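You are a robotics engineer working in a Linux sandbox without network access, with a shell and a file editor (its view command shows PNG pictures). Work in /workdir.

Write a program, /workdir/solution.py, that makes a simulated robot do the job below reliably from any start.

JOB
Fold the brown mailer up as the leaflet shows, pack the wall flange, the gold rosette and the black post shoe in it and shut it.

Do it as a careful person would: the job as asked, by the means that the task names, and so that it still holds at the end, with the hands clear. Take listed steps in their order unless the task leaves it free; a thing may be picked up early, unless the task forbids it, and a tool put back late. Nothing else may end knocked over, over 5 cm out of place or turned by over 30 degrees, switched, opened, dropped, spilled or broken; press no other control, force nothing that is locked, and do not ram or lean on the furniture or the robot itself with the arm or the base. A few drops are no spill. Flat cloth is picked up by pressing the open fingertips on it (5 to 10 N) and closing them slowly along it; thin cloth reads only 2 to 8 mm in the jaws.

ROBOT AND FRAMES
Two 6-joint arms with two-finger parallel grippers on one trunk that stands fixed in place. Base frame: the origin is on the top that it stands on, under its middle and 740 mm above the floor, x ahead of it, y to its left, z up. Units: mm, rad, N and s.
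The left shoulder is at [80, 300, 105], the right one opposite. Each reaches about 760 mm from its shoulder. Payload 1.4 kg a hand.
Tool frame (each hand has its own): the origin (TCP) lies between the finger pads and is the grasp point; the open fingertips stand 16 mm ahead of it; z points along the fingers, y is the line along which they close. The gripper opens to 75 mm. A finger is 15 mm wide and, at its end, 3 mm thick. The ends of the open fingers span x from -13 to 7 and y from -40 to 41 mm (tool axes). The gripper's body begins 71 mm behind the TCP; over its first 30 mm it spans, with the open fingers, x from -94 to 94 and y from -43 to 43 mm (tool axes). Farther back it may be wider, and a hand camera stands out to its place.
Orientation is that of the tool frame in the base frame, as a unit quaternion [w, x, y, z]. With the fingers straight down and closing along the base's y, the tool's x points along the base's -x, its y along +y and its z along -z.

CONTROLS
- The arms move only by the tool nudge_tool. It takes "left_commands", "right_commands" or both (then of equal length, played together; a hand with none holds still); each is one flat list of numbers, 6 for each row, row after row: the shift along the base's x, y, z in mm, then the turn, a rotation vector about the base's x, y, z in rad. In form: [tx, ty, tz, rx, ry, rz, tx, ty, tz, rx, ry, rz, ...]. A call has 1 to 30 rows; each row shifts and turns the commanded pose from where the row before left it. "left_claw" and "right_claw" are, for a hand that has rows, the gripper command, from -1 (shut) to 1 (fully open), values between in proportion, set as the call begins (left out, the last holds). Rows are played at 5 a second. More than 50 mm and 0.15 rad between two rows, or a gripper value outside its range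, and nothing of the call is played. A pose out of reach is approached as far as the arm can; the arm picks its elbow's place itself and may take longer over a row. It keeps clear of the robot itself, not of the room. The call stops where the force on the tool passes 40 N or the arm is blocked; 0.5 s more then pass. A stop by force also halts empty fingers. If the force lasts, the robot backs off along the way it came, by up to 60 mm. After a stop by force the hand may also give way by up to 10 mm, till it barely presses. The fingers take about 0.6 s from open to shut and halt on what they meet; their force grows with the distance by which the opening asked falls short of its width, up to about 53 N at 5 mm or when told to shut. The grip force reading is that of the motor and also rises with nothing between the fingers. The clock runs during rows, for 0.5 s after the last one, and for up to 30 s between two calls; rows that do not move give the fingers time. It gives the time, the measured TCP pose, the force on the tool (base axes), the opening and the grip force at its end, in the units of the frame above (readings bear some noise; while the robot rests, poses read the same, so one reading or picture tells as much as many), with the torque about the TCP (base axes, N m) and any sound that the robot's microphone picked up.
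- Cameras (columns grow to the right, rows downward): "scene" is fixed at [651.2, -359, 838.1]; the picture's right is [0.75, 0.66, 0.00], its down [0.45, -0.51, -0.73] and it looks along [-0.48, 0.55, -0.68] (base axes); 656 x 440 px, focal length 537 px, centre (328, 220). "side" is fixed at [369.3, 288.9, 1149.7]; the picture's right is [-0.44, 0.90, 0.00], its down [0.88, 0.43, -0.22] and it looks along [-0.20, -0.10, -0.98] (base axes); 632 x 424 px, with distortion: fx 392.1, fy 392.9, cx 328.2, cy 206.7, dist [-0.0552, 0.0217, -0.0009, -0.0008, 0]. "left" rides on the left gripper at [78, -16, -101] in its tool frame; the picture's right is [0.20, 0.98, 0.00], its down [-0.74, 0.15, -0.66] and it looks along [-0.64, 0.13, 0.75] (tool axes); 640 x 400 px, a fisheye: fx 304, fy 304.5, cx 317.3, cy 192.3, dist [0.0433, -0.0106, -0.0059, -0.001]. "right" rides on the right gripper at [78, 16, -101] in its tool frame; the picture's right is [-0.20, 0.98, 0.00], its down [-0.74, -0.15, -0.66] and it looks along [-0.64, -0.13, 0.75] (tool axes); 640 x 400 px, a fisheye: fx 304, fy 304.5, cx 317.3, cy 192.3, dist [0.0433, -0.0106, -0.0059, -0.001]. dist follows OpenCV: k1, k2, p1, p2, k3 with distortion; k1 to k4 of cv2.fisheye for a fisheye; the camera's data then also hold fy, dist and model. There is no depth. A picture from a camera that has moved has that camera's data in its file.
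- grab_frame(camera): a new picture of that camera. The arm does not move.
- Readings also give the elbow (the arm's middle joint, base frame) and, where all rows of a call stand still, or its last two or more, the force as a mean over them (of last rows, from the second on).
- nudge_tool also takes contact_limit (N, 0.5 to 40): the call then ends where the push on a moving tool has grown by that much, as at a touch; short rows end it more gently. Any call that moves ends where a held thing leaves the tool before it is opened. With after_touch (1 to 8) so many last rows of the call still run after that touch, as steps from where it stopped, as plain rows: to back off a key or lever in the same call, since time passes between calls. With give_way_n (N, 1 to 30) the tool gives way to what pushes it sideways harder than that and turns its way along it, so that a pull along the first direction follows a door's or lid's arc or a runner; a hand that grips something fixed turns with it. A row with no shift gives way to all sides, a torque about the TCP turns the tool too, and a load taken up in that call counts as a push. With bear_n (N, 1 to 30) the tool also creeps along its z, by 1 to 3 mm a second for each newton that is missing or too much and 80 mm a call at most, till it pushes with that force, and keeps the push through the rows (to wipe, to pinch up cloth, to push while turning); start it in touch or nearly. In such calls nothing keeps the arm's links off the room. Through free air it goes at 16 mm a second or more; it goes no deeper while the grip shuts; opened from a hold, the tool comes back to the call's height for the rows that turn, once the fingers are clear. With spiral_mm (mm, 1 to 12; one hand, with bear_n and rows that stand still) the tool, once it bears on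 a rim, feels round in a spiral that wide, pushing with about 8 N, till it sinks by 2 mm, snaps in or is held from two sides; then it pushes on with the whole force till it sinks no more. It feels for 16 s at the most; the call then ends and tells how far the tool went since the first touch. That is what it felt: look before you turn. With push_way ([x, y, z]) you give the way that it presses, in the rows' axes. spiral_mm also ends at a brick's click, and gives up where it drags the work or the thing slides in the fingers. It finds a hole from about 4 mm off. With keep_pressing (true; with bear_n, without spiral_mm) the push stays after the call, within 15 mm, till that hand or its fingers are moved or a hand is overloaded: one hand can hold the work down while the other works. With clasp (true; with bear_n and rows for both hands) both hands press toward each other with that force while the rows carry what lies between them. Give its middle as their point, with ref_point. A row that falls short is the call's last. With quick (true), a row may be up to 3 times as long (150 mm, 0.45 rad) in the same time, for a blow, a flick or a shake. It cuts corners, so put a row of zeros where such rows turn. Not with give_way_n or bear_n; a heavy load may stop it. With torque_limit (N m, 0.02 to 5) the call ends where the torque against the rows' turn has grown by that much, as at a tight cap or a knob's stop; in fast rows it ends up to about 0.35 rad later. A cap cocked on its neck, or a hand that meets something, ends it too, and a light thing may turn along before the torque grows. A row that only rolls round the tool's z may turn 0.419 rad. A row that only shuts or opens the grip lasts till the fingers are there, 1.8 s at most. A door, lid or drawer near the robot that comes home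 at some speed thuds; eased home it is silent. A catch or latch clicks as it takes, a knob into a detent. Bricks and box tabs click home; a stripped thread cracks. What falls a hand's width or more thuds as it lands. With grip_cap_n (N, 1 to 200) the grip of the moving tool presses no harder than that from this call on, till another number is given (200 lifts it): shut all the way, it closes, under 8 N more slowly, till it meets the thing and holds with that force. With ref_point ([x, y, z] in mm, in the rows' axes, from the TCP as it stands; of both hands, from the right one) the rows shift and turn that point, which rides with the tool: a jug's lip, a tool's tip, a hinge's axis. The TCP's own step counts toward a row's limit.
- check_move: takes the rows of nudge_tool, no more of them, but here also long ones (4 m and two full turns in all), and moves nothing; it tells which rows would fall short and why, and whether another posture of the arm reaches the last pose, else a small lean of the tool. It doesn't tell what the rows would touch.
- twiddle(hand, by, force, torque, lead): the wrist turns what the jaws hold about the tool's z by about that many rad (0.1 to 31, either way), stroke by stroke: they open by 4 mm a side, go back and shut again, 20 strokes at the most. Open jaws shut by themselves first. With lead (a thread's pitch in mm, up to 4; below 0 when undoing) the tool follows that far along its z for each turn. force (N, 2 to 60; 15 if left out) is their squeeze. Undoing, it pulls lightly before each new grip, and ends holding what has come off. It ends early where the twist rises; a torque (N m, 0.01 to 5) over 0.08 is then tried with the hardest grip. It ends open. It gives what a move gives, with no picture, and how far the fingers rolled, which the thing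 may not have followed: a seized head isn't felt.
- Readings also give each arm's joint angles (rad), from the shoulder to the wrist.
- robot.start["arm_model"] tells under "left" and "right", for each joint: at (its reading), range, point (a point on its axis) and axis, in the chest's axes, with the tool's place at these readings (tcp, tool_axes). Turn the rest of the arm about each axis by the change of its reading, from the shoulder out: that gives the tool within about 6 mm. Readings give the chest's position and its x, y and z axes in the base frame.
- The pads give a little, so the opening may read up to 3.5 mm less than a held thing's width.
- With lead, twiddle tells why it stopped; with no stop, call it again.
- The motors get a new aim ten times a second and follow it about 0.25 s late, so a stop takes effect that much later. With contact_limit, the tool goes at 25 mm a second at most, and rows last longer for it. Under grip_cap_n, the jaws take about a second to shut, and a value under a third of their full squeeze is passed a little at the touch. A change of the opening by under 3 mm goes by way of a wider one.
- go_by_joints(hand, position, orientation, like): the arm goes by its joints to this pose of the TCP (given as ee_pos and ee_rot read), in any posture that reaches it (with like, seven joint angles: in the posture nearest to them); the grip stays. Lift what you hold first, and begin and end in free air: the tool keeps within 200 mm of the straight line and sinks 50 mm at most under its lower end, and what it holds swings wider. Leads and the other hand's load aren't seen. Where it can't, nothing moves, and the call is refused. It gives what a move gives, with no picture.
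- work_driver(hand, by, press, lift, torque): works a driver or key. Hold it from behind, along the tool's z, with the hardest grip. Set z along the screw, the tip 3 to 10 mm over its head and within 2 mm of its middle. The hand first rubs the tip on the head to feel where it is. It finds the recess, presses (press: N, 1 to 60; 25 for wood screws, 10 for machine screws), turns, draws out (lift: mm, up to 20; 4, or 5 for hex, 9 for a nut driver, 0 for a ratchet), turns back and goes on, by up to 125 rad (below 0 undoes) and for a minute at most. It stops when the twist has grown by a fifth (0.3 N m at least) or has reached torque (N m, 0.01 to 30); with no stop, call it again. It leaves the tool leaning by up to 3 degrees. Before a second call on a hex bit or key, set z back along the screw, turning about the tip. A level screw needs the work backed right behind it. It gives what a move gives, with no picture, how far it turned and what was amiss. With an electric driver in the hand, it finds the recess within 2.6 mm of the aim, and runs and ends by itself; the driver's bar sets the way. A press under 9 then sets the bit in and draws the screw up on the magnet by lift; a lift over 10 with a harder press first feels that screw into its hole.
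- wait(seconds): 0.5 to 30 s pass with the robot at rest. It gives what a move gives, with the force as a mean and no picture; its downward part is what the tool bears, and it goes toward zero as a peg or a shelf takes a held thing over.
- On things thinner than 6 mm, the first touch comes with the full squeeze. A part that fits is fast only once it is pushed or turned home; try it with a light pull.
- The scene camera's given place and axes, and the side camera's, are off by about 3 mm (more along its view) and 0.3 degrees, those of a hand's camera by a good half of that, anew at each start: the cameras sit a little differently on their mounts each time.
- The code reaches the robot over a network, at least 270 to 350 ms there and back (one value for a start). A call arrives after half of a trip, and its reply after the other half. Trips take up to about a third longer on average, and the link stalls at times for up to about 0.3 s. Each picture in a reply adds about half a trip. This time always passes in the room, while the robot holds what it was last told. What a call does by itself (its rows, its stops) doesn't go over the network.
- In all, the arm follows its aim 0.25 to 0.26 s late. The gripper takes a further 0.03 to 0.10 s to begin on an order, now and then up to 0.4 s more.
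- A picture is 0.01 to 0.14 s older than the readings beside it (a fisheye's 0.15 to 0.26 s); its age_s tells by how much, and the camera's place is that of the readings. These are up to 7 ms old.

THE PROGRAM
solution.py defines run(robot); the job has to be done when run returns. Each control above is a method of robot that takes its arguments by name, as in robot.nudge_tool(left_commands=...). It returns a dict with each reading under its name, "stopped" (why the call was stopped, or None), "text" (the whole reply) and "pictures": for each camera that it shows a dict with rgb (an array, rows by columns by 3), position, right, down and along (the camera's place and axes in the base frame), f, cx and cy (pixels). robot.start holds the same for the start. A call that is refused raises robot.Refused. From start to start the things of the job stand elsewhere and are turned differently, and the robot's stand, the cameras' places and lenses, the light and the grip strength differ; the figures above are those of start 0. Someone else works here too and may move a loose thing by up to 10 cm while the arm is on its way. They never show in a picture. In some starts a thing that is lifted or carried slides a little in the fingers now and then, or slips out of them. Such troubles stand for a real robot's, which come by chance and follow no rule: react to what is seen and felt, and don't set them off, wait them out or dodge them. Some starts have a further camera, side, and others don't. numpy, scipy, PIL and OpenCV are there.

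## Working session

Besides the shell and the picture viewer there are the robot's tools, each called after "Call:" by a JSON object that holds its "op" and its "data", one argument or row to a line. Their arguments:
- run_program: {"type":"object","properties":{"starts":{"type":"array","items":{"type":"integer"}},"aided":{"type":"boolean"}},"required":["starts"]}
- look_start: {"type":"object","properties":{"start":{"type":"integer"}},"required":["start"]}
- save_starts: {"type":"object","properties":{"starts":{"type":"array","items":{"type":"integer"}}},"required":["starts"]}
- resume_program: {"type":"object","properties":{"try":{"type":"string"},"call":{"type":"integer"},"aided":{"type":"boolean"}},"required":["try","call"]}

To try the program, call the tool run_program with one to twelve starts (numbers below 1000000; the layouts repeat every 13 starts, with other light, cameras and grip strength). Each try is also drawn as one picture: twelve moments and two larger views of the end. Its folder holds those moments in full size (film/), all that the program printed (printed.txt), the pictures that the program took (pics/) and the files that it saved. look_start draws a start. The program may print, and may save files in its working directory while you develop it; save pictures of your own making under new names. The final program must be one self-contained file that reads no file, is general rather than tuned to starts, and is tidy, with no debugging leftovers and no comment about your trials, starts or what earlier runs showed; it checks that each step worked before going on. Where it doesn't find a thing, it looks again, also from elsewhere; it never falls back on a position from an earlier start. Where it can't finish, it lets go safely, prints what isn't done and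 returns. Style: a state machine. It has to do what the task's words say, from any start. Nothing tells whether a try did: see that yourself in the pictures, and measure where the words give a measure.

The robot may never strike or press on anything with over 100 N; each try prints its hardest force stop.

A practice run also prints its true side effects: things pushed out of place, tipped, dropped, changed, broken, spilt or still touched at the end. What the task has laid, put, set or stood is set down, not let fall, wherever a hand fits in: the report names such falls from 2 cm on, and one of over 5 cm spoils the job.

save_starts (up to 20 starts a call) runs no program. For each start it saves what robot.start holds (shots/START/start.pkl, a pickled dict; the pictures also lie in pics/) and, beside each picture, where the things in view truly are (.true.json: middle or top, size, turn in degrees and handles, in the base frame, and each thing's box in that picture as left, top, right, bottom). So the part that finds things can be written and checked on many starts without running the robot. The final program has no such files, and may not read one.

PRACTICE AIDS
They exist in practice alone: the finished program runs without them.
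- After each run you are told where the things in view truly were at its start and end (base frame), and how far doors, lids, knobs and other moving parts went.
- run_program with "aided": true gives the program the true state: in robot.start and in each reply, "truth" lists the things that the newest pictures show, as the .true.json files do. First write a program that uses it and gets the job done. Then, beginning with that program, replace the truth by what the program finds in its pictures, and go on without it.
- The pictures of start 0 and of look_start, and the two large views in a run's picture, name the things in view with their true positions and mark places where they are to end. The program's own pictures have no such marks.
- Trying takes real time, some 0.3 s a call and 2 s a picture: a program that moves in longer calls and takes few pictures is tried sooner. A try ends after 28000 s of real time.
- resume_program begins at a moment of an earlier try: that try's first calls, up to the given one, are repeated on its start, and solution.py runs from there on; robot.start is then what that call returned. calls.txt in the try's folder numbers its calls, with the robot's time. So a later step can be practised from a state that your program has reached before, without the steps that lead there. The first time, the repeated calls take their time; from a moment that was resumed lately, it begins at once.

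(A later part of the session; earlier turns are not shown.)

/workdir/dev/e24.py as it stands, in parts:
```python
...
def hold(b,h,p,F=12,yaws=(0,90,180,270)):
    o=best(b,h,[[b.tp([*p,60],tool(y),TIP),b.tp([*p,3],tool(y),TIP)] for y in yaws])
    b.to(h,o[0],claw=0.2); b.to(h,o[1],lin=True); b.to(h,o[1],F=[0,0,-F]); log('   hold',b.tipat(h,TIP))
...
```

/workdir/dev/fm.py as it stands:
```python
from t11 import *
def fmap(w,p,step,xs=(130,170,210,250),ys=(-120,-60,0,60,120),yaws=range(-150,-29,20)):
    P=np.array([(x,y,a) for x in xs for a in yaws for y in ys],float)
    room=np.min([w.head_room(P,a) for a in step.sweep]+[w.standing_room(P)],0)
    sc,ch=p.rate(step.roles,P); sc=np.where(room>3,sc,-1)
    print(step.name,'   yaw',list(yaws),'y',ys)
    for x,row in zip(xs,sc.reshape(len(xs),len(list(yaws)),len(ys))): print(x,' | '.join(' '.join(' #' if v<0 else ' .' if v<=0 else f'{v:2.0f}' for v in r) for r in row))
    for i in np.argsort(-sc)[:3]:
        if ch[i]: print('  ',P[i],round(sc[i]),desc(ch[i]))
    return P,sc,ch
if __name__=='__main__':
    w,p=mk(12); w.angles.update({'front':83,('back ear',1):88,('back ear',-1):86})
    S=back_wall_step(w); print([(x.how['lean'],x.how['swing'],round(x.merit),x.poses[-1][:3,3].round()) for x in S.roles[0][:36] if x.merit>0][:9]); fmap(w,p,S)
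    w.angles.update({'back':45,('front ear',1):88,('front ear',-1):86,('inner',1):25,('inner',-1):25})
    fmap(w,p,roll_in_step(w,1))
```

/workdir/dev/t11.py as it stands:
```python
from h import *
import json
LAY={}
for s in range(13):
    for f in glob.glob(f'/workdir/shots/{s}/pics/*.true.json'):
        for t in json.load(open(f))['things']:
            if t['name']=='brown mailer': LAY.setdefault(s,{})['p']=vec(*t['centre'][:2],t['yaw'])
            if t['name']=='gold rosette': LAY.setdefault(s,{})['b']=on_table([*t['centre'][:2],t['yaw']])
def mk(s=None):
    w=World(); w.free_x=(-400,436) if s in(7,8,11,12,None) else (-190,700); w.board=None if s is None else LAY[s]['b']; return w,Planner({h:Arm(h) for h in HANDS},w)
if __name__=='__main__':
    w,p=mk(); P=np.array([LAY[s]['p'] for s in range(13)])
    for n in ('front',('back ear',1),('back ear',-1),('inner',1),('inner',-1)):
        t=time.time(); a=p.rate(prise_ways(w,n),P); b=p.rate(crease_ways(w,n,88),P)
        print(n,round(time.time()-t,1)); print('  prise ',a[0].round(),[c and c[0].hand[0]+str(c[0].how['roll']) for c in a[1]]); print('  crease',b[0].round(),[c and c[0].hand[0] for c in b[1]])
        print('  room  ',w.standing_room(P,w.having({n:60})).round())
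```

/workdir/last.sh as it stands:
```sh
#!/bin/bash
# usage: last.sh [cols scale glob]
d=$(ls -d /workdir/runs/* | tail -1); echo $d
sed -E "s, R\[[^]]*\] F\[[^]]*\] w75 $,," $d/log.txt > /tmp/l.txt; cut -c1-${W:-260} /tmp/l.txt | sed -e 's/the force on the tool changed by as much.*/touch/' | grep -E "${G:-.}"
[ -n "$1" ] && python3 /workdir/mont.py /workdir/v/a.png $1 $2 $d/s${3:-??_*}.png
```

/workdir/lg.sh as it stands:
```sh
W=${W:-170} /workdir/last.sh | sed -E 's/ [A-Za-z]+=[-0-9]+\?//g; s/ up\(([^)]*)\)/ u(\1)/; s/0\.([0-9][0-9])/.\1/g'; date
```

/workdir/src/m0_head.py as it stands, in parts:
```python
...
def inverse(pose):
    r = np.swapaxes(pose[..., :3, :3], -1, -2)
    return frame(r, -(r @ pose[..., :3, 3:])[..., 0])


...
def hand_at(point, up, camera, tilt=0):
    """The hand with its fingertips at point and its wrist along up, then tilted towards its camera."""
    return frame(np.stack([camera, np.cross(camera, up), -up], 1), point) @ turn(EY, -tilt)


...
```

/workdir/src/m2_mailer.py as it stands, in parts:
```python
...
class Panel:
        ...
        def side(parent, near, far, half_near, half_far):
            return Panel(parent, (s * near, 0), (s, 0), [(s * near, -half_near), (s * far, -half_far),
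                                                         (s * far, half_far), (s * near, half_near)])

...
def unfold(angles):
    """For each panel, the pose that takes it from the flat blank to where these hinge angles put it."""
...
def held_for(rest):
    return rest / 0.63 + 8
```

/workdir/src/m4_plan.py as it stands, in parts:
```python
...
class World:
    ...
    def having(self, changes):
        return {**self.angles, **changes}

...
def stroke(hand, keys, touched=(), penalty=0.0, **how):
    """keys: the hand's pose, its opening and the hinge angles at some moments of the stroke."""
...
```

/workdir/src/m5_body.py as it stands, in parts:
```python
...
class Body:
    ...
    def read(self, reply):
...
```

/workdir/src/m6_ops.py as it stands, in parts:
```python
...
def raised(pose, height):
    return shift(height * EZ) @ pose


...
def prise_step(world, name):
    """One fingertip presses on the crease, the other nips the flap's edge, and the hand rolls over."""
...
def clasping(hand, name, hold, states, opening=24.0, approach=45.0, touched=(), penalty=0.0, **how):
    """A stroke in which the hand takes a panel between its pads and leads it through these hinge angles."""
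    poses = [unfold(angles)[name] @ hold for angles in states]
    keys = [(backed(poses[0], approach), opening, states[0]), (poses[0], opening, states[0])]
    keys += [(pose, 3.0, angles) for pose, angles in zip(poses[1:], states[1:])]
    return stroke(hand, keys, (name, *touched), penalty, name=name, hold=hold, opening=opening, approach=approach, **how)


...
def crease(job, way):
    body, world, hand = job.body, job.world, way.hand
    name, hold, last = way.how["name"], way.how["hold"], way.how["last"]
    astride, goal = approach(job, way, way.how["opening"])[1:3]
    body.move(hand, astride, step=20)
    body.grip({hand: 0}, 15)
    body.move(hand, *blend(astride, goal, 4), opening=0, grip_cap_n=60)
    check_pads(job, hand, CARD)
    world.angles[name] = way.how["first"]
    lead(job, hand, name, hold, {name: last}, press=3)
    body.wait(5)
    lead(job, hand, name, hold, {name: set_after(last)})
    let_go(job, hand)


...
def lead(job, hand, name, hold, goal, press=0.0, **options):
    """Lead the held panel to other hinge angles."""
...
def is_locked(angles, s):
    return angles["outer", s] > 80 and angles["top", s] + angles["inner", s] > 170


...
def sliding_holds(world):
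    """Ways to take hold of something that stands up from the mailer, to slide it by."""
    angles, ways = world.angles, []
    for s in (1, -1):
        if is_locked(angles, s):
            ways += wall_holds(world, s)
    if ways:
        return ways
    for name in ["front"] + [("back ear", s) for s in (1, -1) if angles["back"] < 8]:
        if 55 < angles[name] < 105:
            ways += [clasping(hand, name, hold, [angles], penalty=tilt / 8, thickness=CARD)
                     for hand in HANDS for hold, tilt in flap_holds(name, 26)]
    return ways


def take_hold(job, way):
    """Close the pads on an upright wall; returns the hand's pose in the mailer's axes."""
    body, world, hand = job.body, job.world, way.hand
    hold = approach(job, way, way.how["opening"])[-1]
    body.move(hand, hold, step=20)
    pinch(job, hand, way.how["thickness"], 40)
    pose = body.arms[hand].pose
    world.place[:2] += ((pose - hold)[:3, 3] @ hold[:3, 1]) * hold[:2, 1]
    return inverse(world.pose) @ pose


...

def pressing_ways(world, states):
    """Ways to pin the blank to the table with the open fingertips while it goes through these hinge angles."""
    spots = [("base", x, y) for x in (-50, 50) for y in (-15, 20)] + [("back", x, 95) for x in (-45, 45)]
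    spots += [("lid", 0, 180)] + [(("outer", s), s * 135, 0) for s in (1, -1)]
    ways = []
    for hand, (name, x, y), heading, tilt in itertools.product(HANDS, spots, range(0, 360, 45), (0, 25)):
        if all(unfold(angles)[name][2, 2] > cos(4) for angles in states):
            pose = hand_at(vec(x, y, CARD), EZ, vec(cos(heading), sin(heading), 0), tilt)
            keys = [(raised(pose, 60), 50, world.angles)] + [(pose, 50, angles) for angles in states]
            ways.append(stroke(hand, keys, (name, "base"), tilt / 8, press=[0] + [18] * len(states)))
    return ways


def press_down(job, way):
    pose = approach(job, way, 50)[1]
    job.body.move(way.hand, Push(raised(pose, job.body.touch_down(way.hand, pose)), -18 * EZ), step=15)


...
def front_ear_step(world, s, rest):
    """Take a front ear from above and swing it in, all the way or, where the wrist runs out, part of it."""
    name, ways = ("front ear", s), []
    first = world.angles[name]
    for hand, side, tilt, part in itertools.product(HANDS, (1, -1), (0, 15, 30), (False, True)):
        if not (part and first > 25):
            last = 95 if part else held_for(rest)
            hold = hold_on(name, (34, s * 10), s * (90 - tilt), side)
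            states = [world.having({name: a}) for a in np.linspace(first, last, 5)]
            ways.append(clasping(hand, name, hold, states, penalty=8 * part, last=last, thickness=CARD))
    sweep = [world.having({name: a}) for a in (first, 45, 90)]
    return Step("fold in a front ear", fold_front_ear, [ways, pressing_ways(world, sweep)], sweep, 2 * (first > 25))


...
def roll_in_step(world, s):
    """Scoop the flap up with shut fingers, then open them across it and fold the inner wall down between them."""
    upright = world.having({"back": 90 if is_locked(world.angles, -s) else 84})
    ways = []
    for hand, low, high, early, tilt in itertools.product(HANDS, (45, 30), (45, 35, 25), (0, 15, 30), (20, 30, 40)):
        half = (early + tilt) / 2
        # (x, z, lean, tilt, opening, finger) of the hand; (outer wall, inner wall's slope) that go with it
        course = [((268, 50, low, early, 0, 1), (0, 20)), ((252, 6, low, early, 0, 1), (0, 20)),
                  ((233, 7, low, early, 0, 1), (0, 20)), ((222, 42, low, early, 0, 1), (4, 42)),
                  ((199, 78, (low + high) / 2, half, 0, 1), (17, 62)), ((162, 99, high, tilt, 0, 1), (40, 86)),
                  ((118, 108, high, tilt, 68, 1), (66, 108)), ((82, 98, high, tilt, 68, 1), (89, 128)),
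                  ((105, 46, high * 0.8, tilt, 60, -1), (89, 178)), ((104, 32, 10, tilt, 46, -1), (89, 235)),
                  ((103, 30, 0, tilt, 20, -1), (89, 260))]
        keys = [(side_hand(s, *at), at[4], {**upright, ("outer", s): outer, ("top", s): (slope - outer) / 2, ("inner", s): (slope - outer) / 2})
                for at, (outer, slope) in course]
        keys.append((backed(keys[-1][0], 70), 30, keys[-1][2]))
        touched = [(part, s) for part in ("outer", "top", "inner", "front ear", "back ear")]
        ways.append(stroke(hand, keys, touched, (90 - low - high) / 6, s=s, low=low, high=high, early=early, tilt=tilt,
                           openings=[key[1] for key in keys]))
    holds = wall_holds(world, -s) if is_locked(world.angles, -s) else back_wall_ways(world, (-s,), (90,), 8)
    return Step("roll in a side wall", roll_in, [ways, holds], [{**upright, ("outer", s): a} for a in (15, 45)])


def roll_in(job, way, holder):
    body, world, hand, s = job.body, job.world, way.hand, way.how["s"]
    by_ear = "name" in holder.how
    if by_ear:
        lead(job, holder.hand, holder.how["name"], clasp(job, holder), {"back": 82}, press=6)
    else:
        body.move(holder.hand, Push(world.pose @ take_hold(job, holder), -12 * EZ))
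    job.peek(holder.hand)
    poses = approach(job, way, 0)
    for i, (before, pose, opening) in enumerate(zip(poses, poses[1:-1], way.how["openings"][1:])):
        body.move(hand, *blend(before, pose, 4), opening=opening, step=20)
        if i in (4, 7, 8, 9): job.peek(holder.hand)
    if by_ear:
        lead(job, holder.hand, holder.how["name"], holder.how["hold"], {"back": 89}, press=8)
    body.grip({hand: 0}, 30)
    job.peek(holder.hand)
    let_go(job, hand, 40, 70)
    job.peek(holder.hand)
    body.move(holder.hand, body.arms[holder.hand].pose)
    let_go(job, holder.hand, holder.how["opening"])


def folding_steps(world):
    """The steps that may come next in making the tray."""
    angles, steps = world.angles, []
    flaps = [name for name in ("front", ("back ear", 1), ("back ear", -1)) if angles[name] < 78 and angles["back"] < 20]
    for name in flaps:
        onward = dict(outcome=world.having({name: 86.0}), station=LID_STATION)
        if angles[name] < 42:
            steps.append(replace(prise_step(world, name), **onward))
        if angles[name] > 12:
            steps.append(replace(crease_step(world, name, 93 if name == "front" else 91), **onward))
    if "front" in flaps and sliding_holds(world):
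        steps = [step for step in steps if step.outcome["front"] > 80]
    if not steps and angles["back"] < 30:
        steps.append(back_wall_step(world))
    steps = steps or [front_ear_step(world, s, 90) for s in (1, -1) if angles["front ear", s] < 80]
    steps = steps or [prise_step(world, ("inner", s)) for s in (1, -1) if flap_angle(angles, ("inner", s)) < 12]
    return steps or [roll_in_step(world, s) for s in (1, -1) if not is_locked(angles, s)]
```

Call:
{"op": "resume_program", "data": {
  "try": "046_start12",
  "call": 507,
  "aided": true
}}

```text
start 12: the program ran to its end; ended at 1214 s after 42 calls; force stops 0; side effects: fittings box right inner is still touched; picture: runs/049_start12/film.png
truly, at the start (base frame, mm): brown mailer middle [132.0, -75.0, 2.0], turned -97.0 degrees; wall flange middle [171.0, -455.0, 24.0], turned -122.0 degrees; brown mailer inside top [136.0, -76.0, 3.0], turned -97.0 degrees; gold rosette middle [243.0, -500.0, 24.0], turned -122.0 degrees; black post shoe middle [315.0, -545.0, 23.0], turned -122.0 degrees; order board middle [243.0, -500.0, 8.0], turned -122.0 degrees; brown mailer left lid wing middle [326.0, 16.0, 2.0], turned to 0.0 degrees (shut 90.0, open 0.0); brown mailer left inner wall middle [157.0, 134.0, 2.0], turned to 0.0 degrees (shut 90.0, open 0.0); brown mailer left back ear middle [236.0, 33.0, 2.0], turned to 0.0 degrees (shut 90.0, open 0.0); brown mailer left wall top middle [152.0, 96.0, 2.0], turned to 0.0 degrees (shut 90.0, open 0.0); brown mailer left outer wall middle [148.0, 58.0, 2.0], turned to -0.0 degrees (shut 90.0, open 0.0); brown mailer right inner wall middle [108.0, -285.0, 2.0], turned to 0.0 degrees (shut 90.0, open 0.0); brown mailer right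 wall top middle [112.0, -247.0, 2.0], turned to 0.0 degrees (shut 90.0, open 0.0); brown mailer lid middle [314.0, -97.0, 2.0], turned to -0.0 degrees (shut 90.0, open 0.0); brown mailer tuck flap middle [400.0, -107.0, 2.0], turned to -0.0 degrees (shut 90.0, open 0.0); leaflet middle [540.0, -106.0, 133.0], turned -89.0 degrees
truly, at the end (base frame, mm): brown mailer middle [238.0, 50.0, 9.0], turned -94.0 degrees; wall flange middle [171.0, -455.0, 24.0], turned -122.0 degrees; brown mailer inside top [242.0, 50.0, 10.0], turned -94.0 degrees; gold rosette middle [243.0, -500.0, 24.0], turned -122.0 degrees; black post shoe middle [315.0, -545.0, 23.0], turned -122.0 degrees; brown mailer right inner wall middle [239.0, -65.0, 85.0], turned to 69.0 degrees (shut 90.0, open 0.0); brown mailer right front ear middle [199.0, -43.0, 52.0], turned to 87.4 degrees (shut 90.0, open 0.0); brown mailer left front ear middle [214.0, 148.0, 52.0], turned to 87.5 degrees (shut 90.0, open 0.0); brown mailer right wall top middle [234.0, -95.0, 66.0], turned to 34.9 degrees (shut 90.0, open 0.0); brown mailer right outer wall middle [232.0, -71.0, 36.0], turned to 49.1 degrees (shut 90.0, open 0.0); brown mailer front wall middle [181.0, 55.0, 52.0], turned to 80.3 degrees (shut 90.0, open 0.0); brown mailer left back ear middle [316.0, 140.0, 41.0], turned to 88.6 degrees (shut 90.0, open 0.0); brown mailer left outer wall middle [248.0, 184.0, 9.0], turned to -0.0 degrees (shut 90.0, open 0.0); brown mailer right back ear middle [301.0, -50.0, 41.0], turned to 89.3 degrees (shut 90.0, open 0.0); brown mailer left wall top middle [251.0, 223.0, 9.0], turned to -0.6 degrees (shut 90.0, open 0.0); brown mailer back wall middle [324.0, 44.0, 21.0], turned to 40.7 degrees (shut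 90.0, open 0.0)
truly, parts that move: brown mailer left lid wing turns from 90 (shut) to 0 (open) degrees: 0 at the start, 0 to 0.4 on the way, 0.4 at the end; brown mailer left inner wall turns from 90 (shut) to 0 (open) degrees: 0 at the start, 0 to 15.1 on the way, 15 at the end; brown mailer left back ear turns from 90 (shut) to 0 (open) degrees: 0 at the start, 0 to 90.2 on the way, 88.6 at the end; brown mailer left wall top turns from 90 (shut) to 0 (open) degrees: 0 at the start, -0.6 to 0 on the way, -0.6 at the end; brown mailer left outer wall turns from 90 (shut) to 0 (open) degrees: -0 at the start, -0 to 0.7 on the way, -0 at the end; brown mailer right inner wall turns from 90 (shut) to 0 (open) degrees: 0 at the start, 0 to 121.3 on the way, 69 at the end; brown mailer right wall top turns from 90 (shut) to 0 (open) degrees: 0 at the start, -0.8 to 68 on the way, 34.9 at the end; brown mailer lid turns from 90 (shut) to 0 (open) degrees: -0 at the start, -0.8 to -0 on the way, -0.8 at the end
```

```bash
cd /workdir; ./lg.sh | tail -n +9
```

```text
10 L (-95,27,47.9)(-93,27,47.9) u(-.02,-.65,.76) F(-1,-4,11) w2.1 g57 
   STATE 11 p [231.  50. -90.] tilt 0  front=78 back=81 RBe=89 LFe=88 LBe=87 Li=15
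12 R (269,-10,52.3)(269,-10,52.3) u(.50,-.01,.87) F(0,-0,1) w0.0 g43 
   STATE 13 c [231.  50. -90.] tilt 0  front=78 back=81 Ri=15 LFe=88 LBe=87 Li=15
15 R (251,-10,9.7)(251,-10,9.7) u(.50,-.01,.87) F(2,0,1) w0.0 g44 
16 R (241,-12,6.4)(241,-12,6.4) u(.47,-.00,.88) F(4,1,1) w0.0 g43 
17 R (229,-14,38.0)(229,-14,38.0) u(.47,.01,.88) F(0,-0,-1) w0.0 g43 
18 R (202,-12,76.8)(202,-12,76.8) u(.59,-.17,.79) F(3,0,-0) w0.0 g44 
19 R (163,-10,99.0)(163,-10,99.0) u(.66,-.34,.67) F(1,0,-0) w0.0 g44 
   STATE 20 p [229.  54. -92.] tilt 0  back=82 RFe=87 Ro=38 Rt=10 Ri=36 LFe=88 LBe=89
21 R (116,-8,115.6)(164,-7,66.6) u(.67,-.36,.65) F(1,0,1) w68.3 g0 
22 R (79,-8,106.7)(126,-7,57.2) u(.68,-.36,.64) F(2,-0,2) w68.3 g0 
23 R (55,-8,86.8)(103,-7,50.6) u(.57,-.35,.74) F(3,-2,1) w60.2 g0 
   STATE 24 p [228.  55. -92.] tilt 0  RFe=102 RBe=107 Ro=92 Rt=36 Ri=41 LFe=88 LBe=89
25 R (50,-5,52.2)(95,-5,41.8) u(.21,-.37,.91) F(0,-2,2) w46.2 g0 
   STATE 26 p [228.  55. -92.] tilt 0  front=79 RFe=96 RBe=93 Ro=91 Rt=68 Ri=58 LFe=88 LBe=90
27 R (71,-6,43.4)(92,-6,42.1) u(.06,-.36,.93) F(1,0,2) w21.2 g4 {'stopped': 'stopped in row 4 (right hand): the held thing left the tool; the commanded pose is now th
28 R (74,-5,37.1)(94,-5,36.5) u(.03,-.36,.93) F(-1,0,3) w20.0 g2 
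   STATE 29 p [228.  56. -92.] tilt 0  front=79 RFe=89 RBe=89 Ro=90 Rt=57 Ri=108 LFe=88 LBe=90
30 L (-101,23,45.2)(-99,23,45.2) u(-.04,-.73,.68) F(2,1,3) w2.1 g57 
31 R (85,-5,36.0)(93,-5,35.8) u(.01,-.36,.93) F(-1,-0,3) w8.3 g36 
   STATE 32 p [229.  56. -92.] tilt 0  RFe=90 RBe=90 Rw=-2 Ro=90 Rt=58 Ri=121 LFe=88 LBe=89
33 R (69,-5,35.8)(108,-5,35.0) u(.01,-.36,.93) F(0,-1,1) w39.8 g0 
34 R (70,-29,96.1)(110,-29,95.8) u(.00,-.35,.94) F(-0,1,-1) w39.6 g0 
   STATE 35 p [228.  56. -93.] tilt 0  RFe=87 RBe=89 Rw=-1 Ro=54 Rt=35 Ri=70 LFe=88 LBe=89
36 L (-94,33,58.8)(-92,33,58.8) u(-.05,-.77,.64) F(-2,-0,-2) w2.1 g57 
37 L (-102,36,61.0)(-78,35,61.6) u(-.06,-.78,.63) F(-0,1,-0) w24.0 g0 
38 L (-94,14,105.7)(-70,13,107.4) u(-.08,-.82,.57) F(2,1,-0) w24.0 g0 
   STATE 42 f [238.  50. -94.] tilt 8  front=80 back=41 RFe=87 RBe=89 Ro=49 Rt=35 Ri=69 LFe=88 LBe=89
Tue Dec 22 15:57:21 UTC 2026
```

```bash
cd /workdir/dev; cat > t18.py <<'E'
from fm import *
w,p=mk(12); w.angles.update({'front':89,('back ear',1):88,('back ear',-1):88,'back':45})
for a in (-10,54):
    w.angles['front ear',1]=a; S=front_ear_step(w,1,90)
    print([(x.hand[0],round(x.merit),x.how['last'],(-x.poses[1][:3,2]).round(1),x.poses[1][:3,0].round(1)) for x in S.roles[0] if x.hand==RIGHT])
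    fmap(w,p,replace(S,roles=S.roles[:1]),xs=(170,200,230),yaws=range(-130,-49,20)); fmap(w,p,S,xs=(170,200,230),yaws=range(-130,-49,20))
E
python3 t18.py | cut -c1-900
```

```text
[('r', 10, 150.85714285714286, array([ 0., -0.,  1.]), array([-1. ,  0.2,  0. ])), ('r', 17, 95, array([ 0., -0.,  1.]), array([-1. ,  0.2,  0. ])), ('r', 17, 150.85714285714286, array([ 0.3, -0.1,  1. ]), array([-1. ,  0.2,  0.3])), ('r', -3, 95, array([ 0.3, -0.1,  1. ]), array([-1. ,  0.2,  0.3])), ('r', 14, 150.85714285714286, array([ 0.5, -0.1,  0.9]), array([-0.9,  0.1,  0.5])), ('r', -22, 95, array([ 0.5, -0.1,  0.9]), array([-0.9,  0.1,  0.5])), ('r', 1, 150.85714285714286, array([ 0., -0.,  1.]), array([ 1. , -0.2, -0. ])), ('r', 1, 95, array([ 0., -0.,  1.]), array([ 1. , -0.2, -0. ])), ('r', 8, 150.85714285714286, array([ 0.3, -0.1,  1. ]), array([ 1. , -0.2, -0.3])), ('r', 16, 95, array([ 0.3, -0.1,  1. ]), array([ 1. , -0.2, -0.3])), ('r', 17, 150.85714285714286, array([ 0.5, -0.1,  0.9]), array([ 0.9, -0.1, -0.5])), ('r', 7, 95, array([ 0.5, -0.1,  0.9]), array([ 0.9, -0.1,
fold in a front ear    yaw [-130, -110, -90, -70, -50] y (-120, -60, 0, 60, 120)
170  .  1  .  #  . |  #  .  1  .  . |  #  .  1 19  # |  .  .  2 15  # | 19  # 20 19 19
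200  .  1  .  .  1 |  #  . 16 10  2 |  .  .  1 19 20 |  .  7 19 10 19 | 19 20 20 20 19
230  #  #  #  #  # |  #  #  #  #  # |  .  .  . 19 20 |  #  #  #  #  # |  #  #  #  #  #
   [200.   0. -50.] 20 right m17 RFe last=95 [128. -63.  41.]
   [170.   0. -50.] 20 right m17 RFe last=95 [128. -63.  41.]
   [200. -60. -50.] 20 right m17 RFe last=95 [128. -63.  41.]
fold in a front ear    yaw [-130, -110, -90, -70, -50] y (-120, -60, 0, 60, 120)
170  .  2  .  #  . |  #  .  1  .  . |  #  .  2 11  # |  .  .  .  .  # | 14  # 14  6  3
200  .  2  .  .  2 |  #  . 16  8  2 |  .  .  2  2  9 |  .  5  0  .  . | 15 14 15 14  6
230  #  #  #  #  # |  #  #  #  #  # |  .  .  .  2  2 |  #  #  #  #  # |  #  #  #  #  #
   [ 200.    0. -110.] 16 right m16 RFe last=95 [128. -63.  41.] | left m19  [-135.    0.    3.]
   [ 200. -120.  -50.] 15 right m17 RFe last=95 [128. -63.  41.] | left m12  [-50.  20.   3.]
   [200.   0. -50.] 15 right m17 RFe last=95 [128. -63.  41.] | left m12  [-50.  20.   3.]
[('r', 10, 150.85714285714286, array([ 0., -0.,  1.]), array([-0.6, -0.8, -0. ])), ('r', 16, 150.85714285714286, array([0.2, 0.2, 1. ]), array([-0.6, -0.8,  0.2])), ('r', -6, 150.85714285714286, array([0.3, 0.4, 0.9]), array([-0.5, -0.7,  0.5])), ('r', 1, 150.85714285714286, array([ 0., -0.,  1.]), array([0.6, 0.8, 0. ])), ('r', 8, 150.85714285714286, array([0.2, 0.2, 1. ]), array([ 0.6,  0.8, -0.2])), ('r', 16, 150.85714285714286, array([0.3, 0.4, 0.9]), array([ 0.5,  0.7, -0.5]))]
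fold in a front ear    yaw [-130, -110, -90, -70, -50] y (-120, -60, 0, 60, 120)
170  .  .  .  .  . |  .  . 17  .  8 |  .  8 18 18  # | 18 18 18 18  # | 18  # 18 18 12
200  .  .  7  2 12 |  .  4 18 11 12 | 18 18 18 18 12 | 18 18 18 18 12 | 18 18 18 12 12
230  #  #  #  #  # |  #  #  #  #  # | 18 18 18 18 12 |  #  #  #  #  # |  #  #  #  #  #
   [170.   0. -90.] 18 right m16 RFe last=151 [115. -30.  41.]
   [200.   0. -90.] 18 right m16 RFe last=151 [115. -30.  41.]
   [170.   0. -70.] 18 right m16 RFe last=151 [115. -30.  41.]
fold in a front ear    yaw [-130, -110, -90, -70, -50] y (-120, -60, 0, 60, 120)
170  .  .  .  .  . |  .  .  1  .  . |  .  2 12  .  # |  0 11 12  .  # |  2  #  1  .  .
200  .  .  .  .  2 |  .  4  5  .  . |  3 12 12 12  . | 12  9 12  .  . |  2 10  1  0  .
230  #  #  #  #  # |  #  #  #  #  # | 12 12 12 12  6 |  #  #  #  #  # |  #  #  #  #  #
   [230.  60. -90.] 12 right m10 RFe last=151 [115. -30.  41.] | left m14  [-135.    0.    3.]
   [230.   0. -90.] 12 right m10 RFe last=151 [115. -30.  41.] | left m14  [-135.    0.    3.]
   [200.  60. -90.] 12 right m10 RFe last=151 [115. -30.  41.] | left m14  [-135.    0.    3.]
```

```bash
cd /workdir; python3 - <<'E'
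s=open('src/m6_ops.py').read()
a=s.index("def pressing_ways"); b=s.index("def press_down")
s=s[:a]+'''def pressing_ways(world, s):
    """Ways to pin the blank to the table with the open fingertips, on the flap of one side."""
    spots = [(("outer", s), 140)] + [(("inner", s), x) for x in (185, 215)]
    ways = []
    for hand, (name, x), heading, tilt in itertools.product(HANDS, spots, range(0, 360, 45), (0, 25)):
        if unfold(world.angles)[name][2, 2] > cos(4):
            pose = hand_at(vec(s * x, 0, CARD), EZ, vec(cos(heading), sin(heading), 0), tilt)
            keys = [(raised(pose, 60), 50, world.angles), (pose, 50, world.angles)]
            ways.append(stroke(hand, keys, [(part, s) for part in ("outer", "top", "inner")], tilt / 8, press=(0, 18)))
    return ways


'''+s[b:]
s=s.replace('''    for hand, side, tilt, part in itertools.product(HANDS, (1, -1), (0, 15, 30), (False, True)):
        if not (part and first > 25):
            last = 95 if part else held_for(rest)
''','''    for hand, side, tilt, last in itertools.product(HANDS, (1, -1), (0, 8, 15, 30), (80, 100, held_for(rest))):
        part = last < 120
        if not (part and first > 25):
''')
s=s.replace("penalty=8 * part, last=last","penalty=5 * part + 2 * (last < 90), last=last")
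s=s.replace("[ways, pressing_ways(world, sweep)]","[ways, pressing_ways(world, -s)]")
s=s.replace("clasping(hand, name, hold, [angles], penalty=tilt / 8, thickness=CARD)","clasping(hand, name, hold, [world.having({name: angles[name] + 4})], penalty=tilt / 8, thickness=CARD)")
s=s.replace('''    """Ways to take hold of something that stands up from the mailer, to slide it by."""''','''    """Ways to take hold of something that stands up from the mailer, to slide it by.

    A flap is held a little farther folded than it stands, since any bending back takes set out of its crease."""''')
s=s.replace('''    world.place[:2] += ((pose - hold)[:3, 3] @ hold[:3, 1]) * hold[:2, 1]
    return inverse(world.pose) @ pose
''','''    world.place[:2] += ((pose - hold)[:3, 3] @ hold[:3, 1]) * hold[:2, 1]
    return way.poses[-1]
''')
s=s.replace("lead(job, hand, name, hold, {name: last}, press=3)","lead(job, hand, name, hold, {name: last}, press=8 if name == \"front\" else 3.5)")
s=s.replace('if angles[name] < 78 and angles["back"] < 20','if angles[name] < 85 and angles["back"] < 20')
s=s.replace('{"back": 82}, press=6)','{"back": 88}, press=6)')
s=s.replace('''    if by_ear:
        lead(job, holder.hand, holder.how["name"], holder.how["hold"], {"back": 89}, press=8)
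''','')
s=s.replace('''{"back": 90 if is_locked(world.angles, -s) else 84}''','''{"back": 89}''')
s=s.replace("outcome=world.having({name: 86.0})","outcome=world.having({name: 88.0})")
open('src/m6_ops.py','w').write(s)
E
cd dev; sed -i 's/^    print.*//; s/fmap(w,p,replace(S,roles=S.roles\[:1\]),xs=(170,200,230),yaws=range(-130,-49,20)); //; s/xs=(170,200,230),yaws=range(-130,-49,20)/xs=(190,210,230),yaws=range(-110,-69,10),ys=(-60,-30,0,30,60)/' t18.py; cat >> t18.py <<'E'
w.angles.update({('front ear',1):88,('front ear',-1):88})
k=dict(xs=(190,210,230),yaws=range(-110,-69,10),ys=(-60,-30,0,30,60))
fmap(w,p,prise_step(w,('inner',1)),**k)
w.angles['inner',1]=15
fmap(w,p,roll_in_step(w,1),**k)
w.angles.update({'back':90,('outer',-1):90,('top',-1):90,('inner',-1):90})
fmap(w,p,roll_in_step(w,1),**k)
E
python3 t18.py
```

```text
fold in a front ear    yaw [-110, -100, -90, -80, -70] y (-60, -30, 0, 30, 60)
190  .  6 16  8  . |  .  3 16 22 16 |  .  . 13 20 20 |  .  3  4 10  9 |  .  9 13  .  .
210  . 11 22 22 18 |  .  6 15 20 20 |  .  5 13 20 20 |  .  .  3  4  7 | 15 23 18 10  .
230  #  #  #  #  # |  .  8 17 20 20 |  4  5 13 14 20 |  5  6  .  1  4 |  #  #  #  #  #
   [210. -30. -70.] 23 right m20 RFe last=100 [128. -63.  41.] | left m25  [-185.    0.    3.]
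   [ 210.   30. -110.] 22 right m19 RFe last=100 [128. -63.  41.] | left m25  [-215.    0.    3.]
   [ 210.    0. -110.] 22 right m19 RFe last=100 [128. -63.  41.] | left m25  [-215.    0.    3.]
fold in a front ear    yaw [-110, -100, -90, -80, -70] y (-60, -30, 0, 30, 60)
190  . 13 19 18  5 |  9 19 19 19 18 | 18 19 19 18 18 | 19 19 19 18  9 | 18 13 12 11  .
210 14 19 19 19 18 | 18 19 19 19 18 | 19 19 19 19 18 | 19 19 19 18 16 | 19 18 12 11  2
230  #  #  #  #  # | 19 19 19 19 18 | 19 19 19 19 18 | 19 19 19 19 18 |  #  #  #  #  #
   [230. -30. -90.] 19 right m16 RFe last=151 [115. -30.  41.] | left m22  [-215.    0.    3.]
   [210. -30. -90.] 19 right m16 RFe last=151 [115. -30.  41.] | left m25  [-215.    0.    3.]
   [ 230.  -30. -100.] 19 right m16 RFe last=151 [115. -30.  41.] | left m25  [-215.    0.    3.]
prise up the inner    yaw [-110, -100, -90, -80, -70] y (-60, -30, 0, 30, 60)
190  #  #  .  .  5 |  #  # 19 19 19 |  .  4 20 19 19 |  7 19 20 20 19 | 20 20 20 20 20
210  #  #  .  1 18 |  # 14 19 19 19 |  . 17 20 19 19 | 19 20 20 20 19 | 20 20 20 20 20
230  #  #  #  #  # |  2 19 19 19 19 | 17 20 20 19 19 | 20 20 20 20 19 |  #  #  #  #  #
   [210. -30. -70.] 20 right m17 Ri roll=40 [212.   0.   3.]
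   [210.   0. -70.] 20 right m17 Ri roll=40 [212.   0.   3.]
   [210. -60. -70.] 20 right m17 Ri roll=40 [212.   0.   3.]
roll in a side wall    yaw [-110, -100, -90, -80, -70] y (-60, -30, 0, 30, 60)
190  #  #  .  .  . |  #  #  .  .  . |  .  .  .  .  . |  .  .  6 10 11 |  0  .  .  1  6
210  #  #  .  .  . |  #  .  .  .  5 |  .  .  .  .  7 |  .  . 12 13 13 |  6  .  .  7  8
230  #  #  #  #  # |  .  .  .  .  7 |  3  3  .  4 12 |  4  9 13 10 10 |  #  #  #  #  #
   [210.  30. -80.] 13 right m13 s=1 low=45 high=45 early=0 tilt=20 [252.  -9.   6.] | left m11 LBe lean=52 swing=90 up=46 [-95.  63.  51.]
   [210.  60. -80.] 13 right m13 s=1 low=45 high=45 early=0 tilt=20 [252.  -9.   6.] | left m11 LBe lean=52 swing=90 up=46 [-95.  63.  51.]
   [230.   0. -80.] 13 right m13 s=1 low=45 high=45 early=0 tilt=20 [252.  -9.   6.] | left m11 LBe lean=52 swing=90 up=46 [-95.  63.  51.]
roll in a side wall    yaw [-110, -100, -90, -80, -70] y (-60, -30, 0, 30, 60)
190  #  #  .  .  . |  #  #  .  .  . |  .  .  .  .  . |  6  6 10 10 12 |  5  5  6  6  6
210  #  #  .  .  . |  #  .  .  .  5 |  .  .  .  .  7 |  6  6 12 14 15 | 14  6  6  6  6
230  #  #  #  #  # |  .  .  .  .  7 |  3  3  .  4 11 |  6  6 14  6  6 |  #  #  #  #  #
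   [210.  60. -80.] 15 right m13 s=1 low=45 high=45 early=0 tilt=20 [252.  -9.   6.] | left m18  [-95.  10.  44.]
   [210.  30. -80.] 14 right m13 s=1 low=45 high=45 early=0 tilt=20 [252.  -9.   6.] | left m18  [-95.  10.  44.]
   [210. -60. -70.] 14 right m13 s=1 low=45 high=45 early=30 tilt=20 [252.  -9.   6.] | left m23  [-95. -15.  44.]
```

```bash
cd /workdir; ls; wc -l src/*.py dev/*.py; cat solution.py; ls runs | tail -5
```

```text
crop.py
dev
last.sh
lay.py
lg.sh
mont.py
pics
runs
shots
solution.py
src
start0
v
   117 src/m0_head.py
   166 src/m1_arm.py
   102 src/m2_mailer.py
   250 src/m4_plan.py
   133 src/m5_body.py
   401 src/m6_ops.py
    39 dev/cam.py
    35 dev/e24.py
    15 dev/fm.py
    16 dev/g1.py
    29 dev/g2.py
    37 dev/g3.py
    27 dev/g4.py
    12 dev/guard.py
   123 dev/h.py
    18 dev/k0.py
    58 dev/kin.py
    98 dev/lib0.py
    54 dev/lib1.py
   110 dev/lib2.py
     4 dev/load.py
    23 dev/seq.py
    13 dev/shape.py
    29 dev/t1.py
    12 dev/t10.py
    16 dev/t11.py
    13 dev/t12.py
    11 dev/t13.py
    10 dev/t14.py
    14 dev/t15.py
     7 dev/t16.py
     7 dev/t17.py
    13 dev/t18.py
    55 dev/t2.py
    14 dev/t3.py
    14 dev/t4.py
    29 dev/t5.py
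    27 dev/t6.py
    24 dev/t7.py
    29 dev/t8.py
    17 dev/t9.py
  2221 total
import sys; sys.path.insert(0,'/workdir/dev')
from h import *
@guarded
def run(j):
    j.look('a',('side','scene','left')); j.peeks=('side',)
    j.world.angles.update({('inner',1):15,('inner',-1):14,('front ear',-1):87})
    do(j,roll_in_step(j.world,1))
045_start12
046_start12
047_start12
048_start12
049_start12
```

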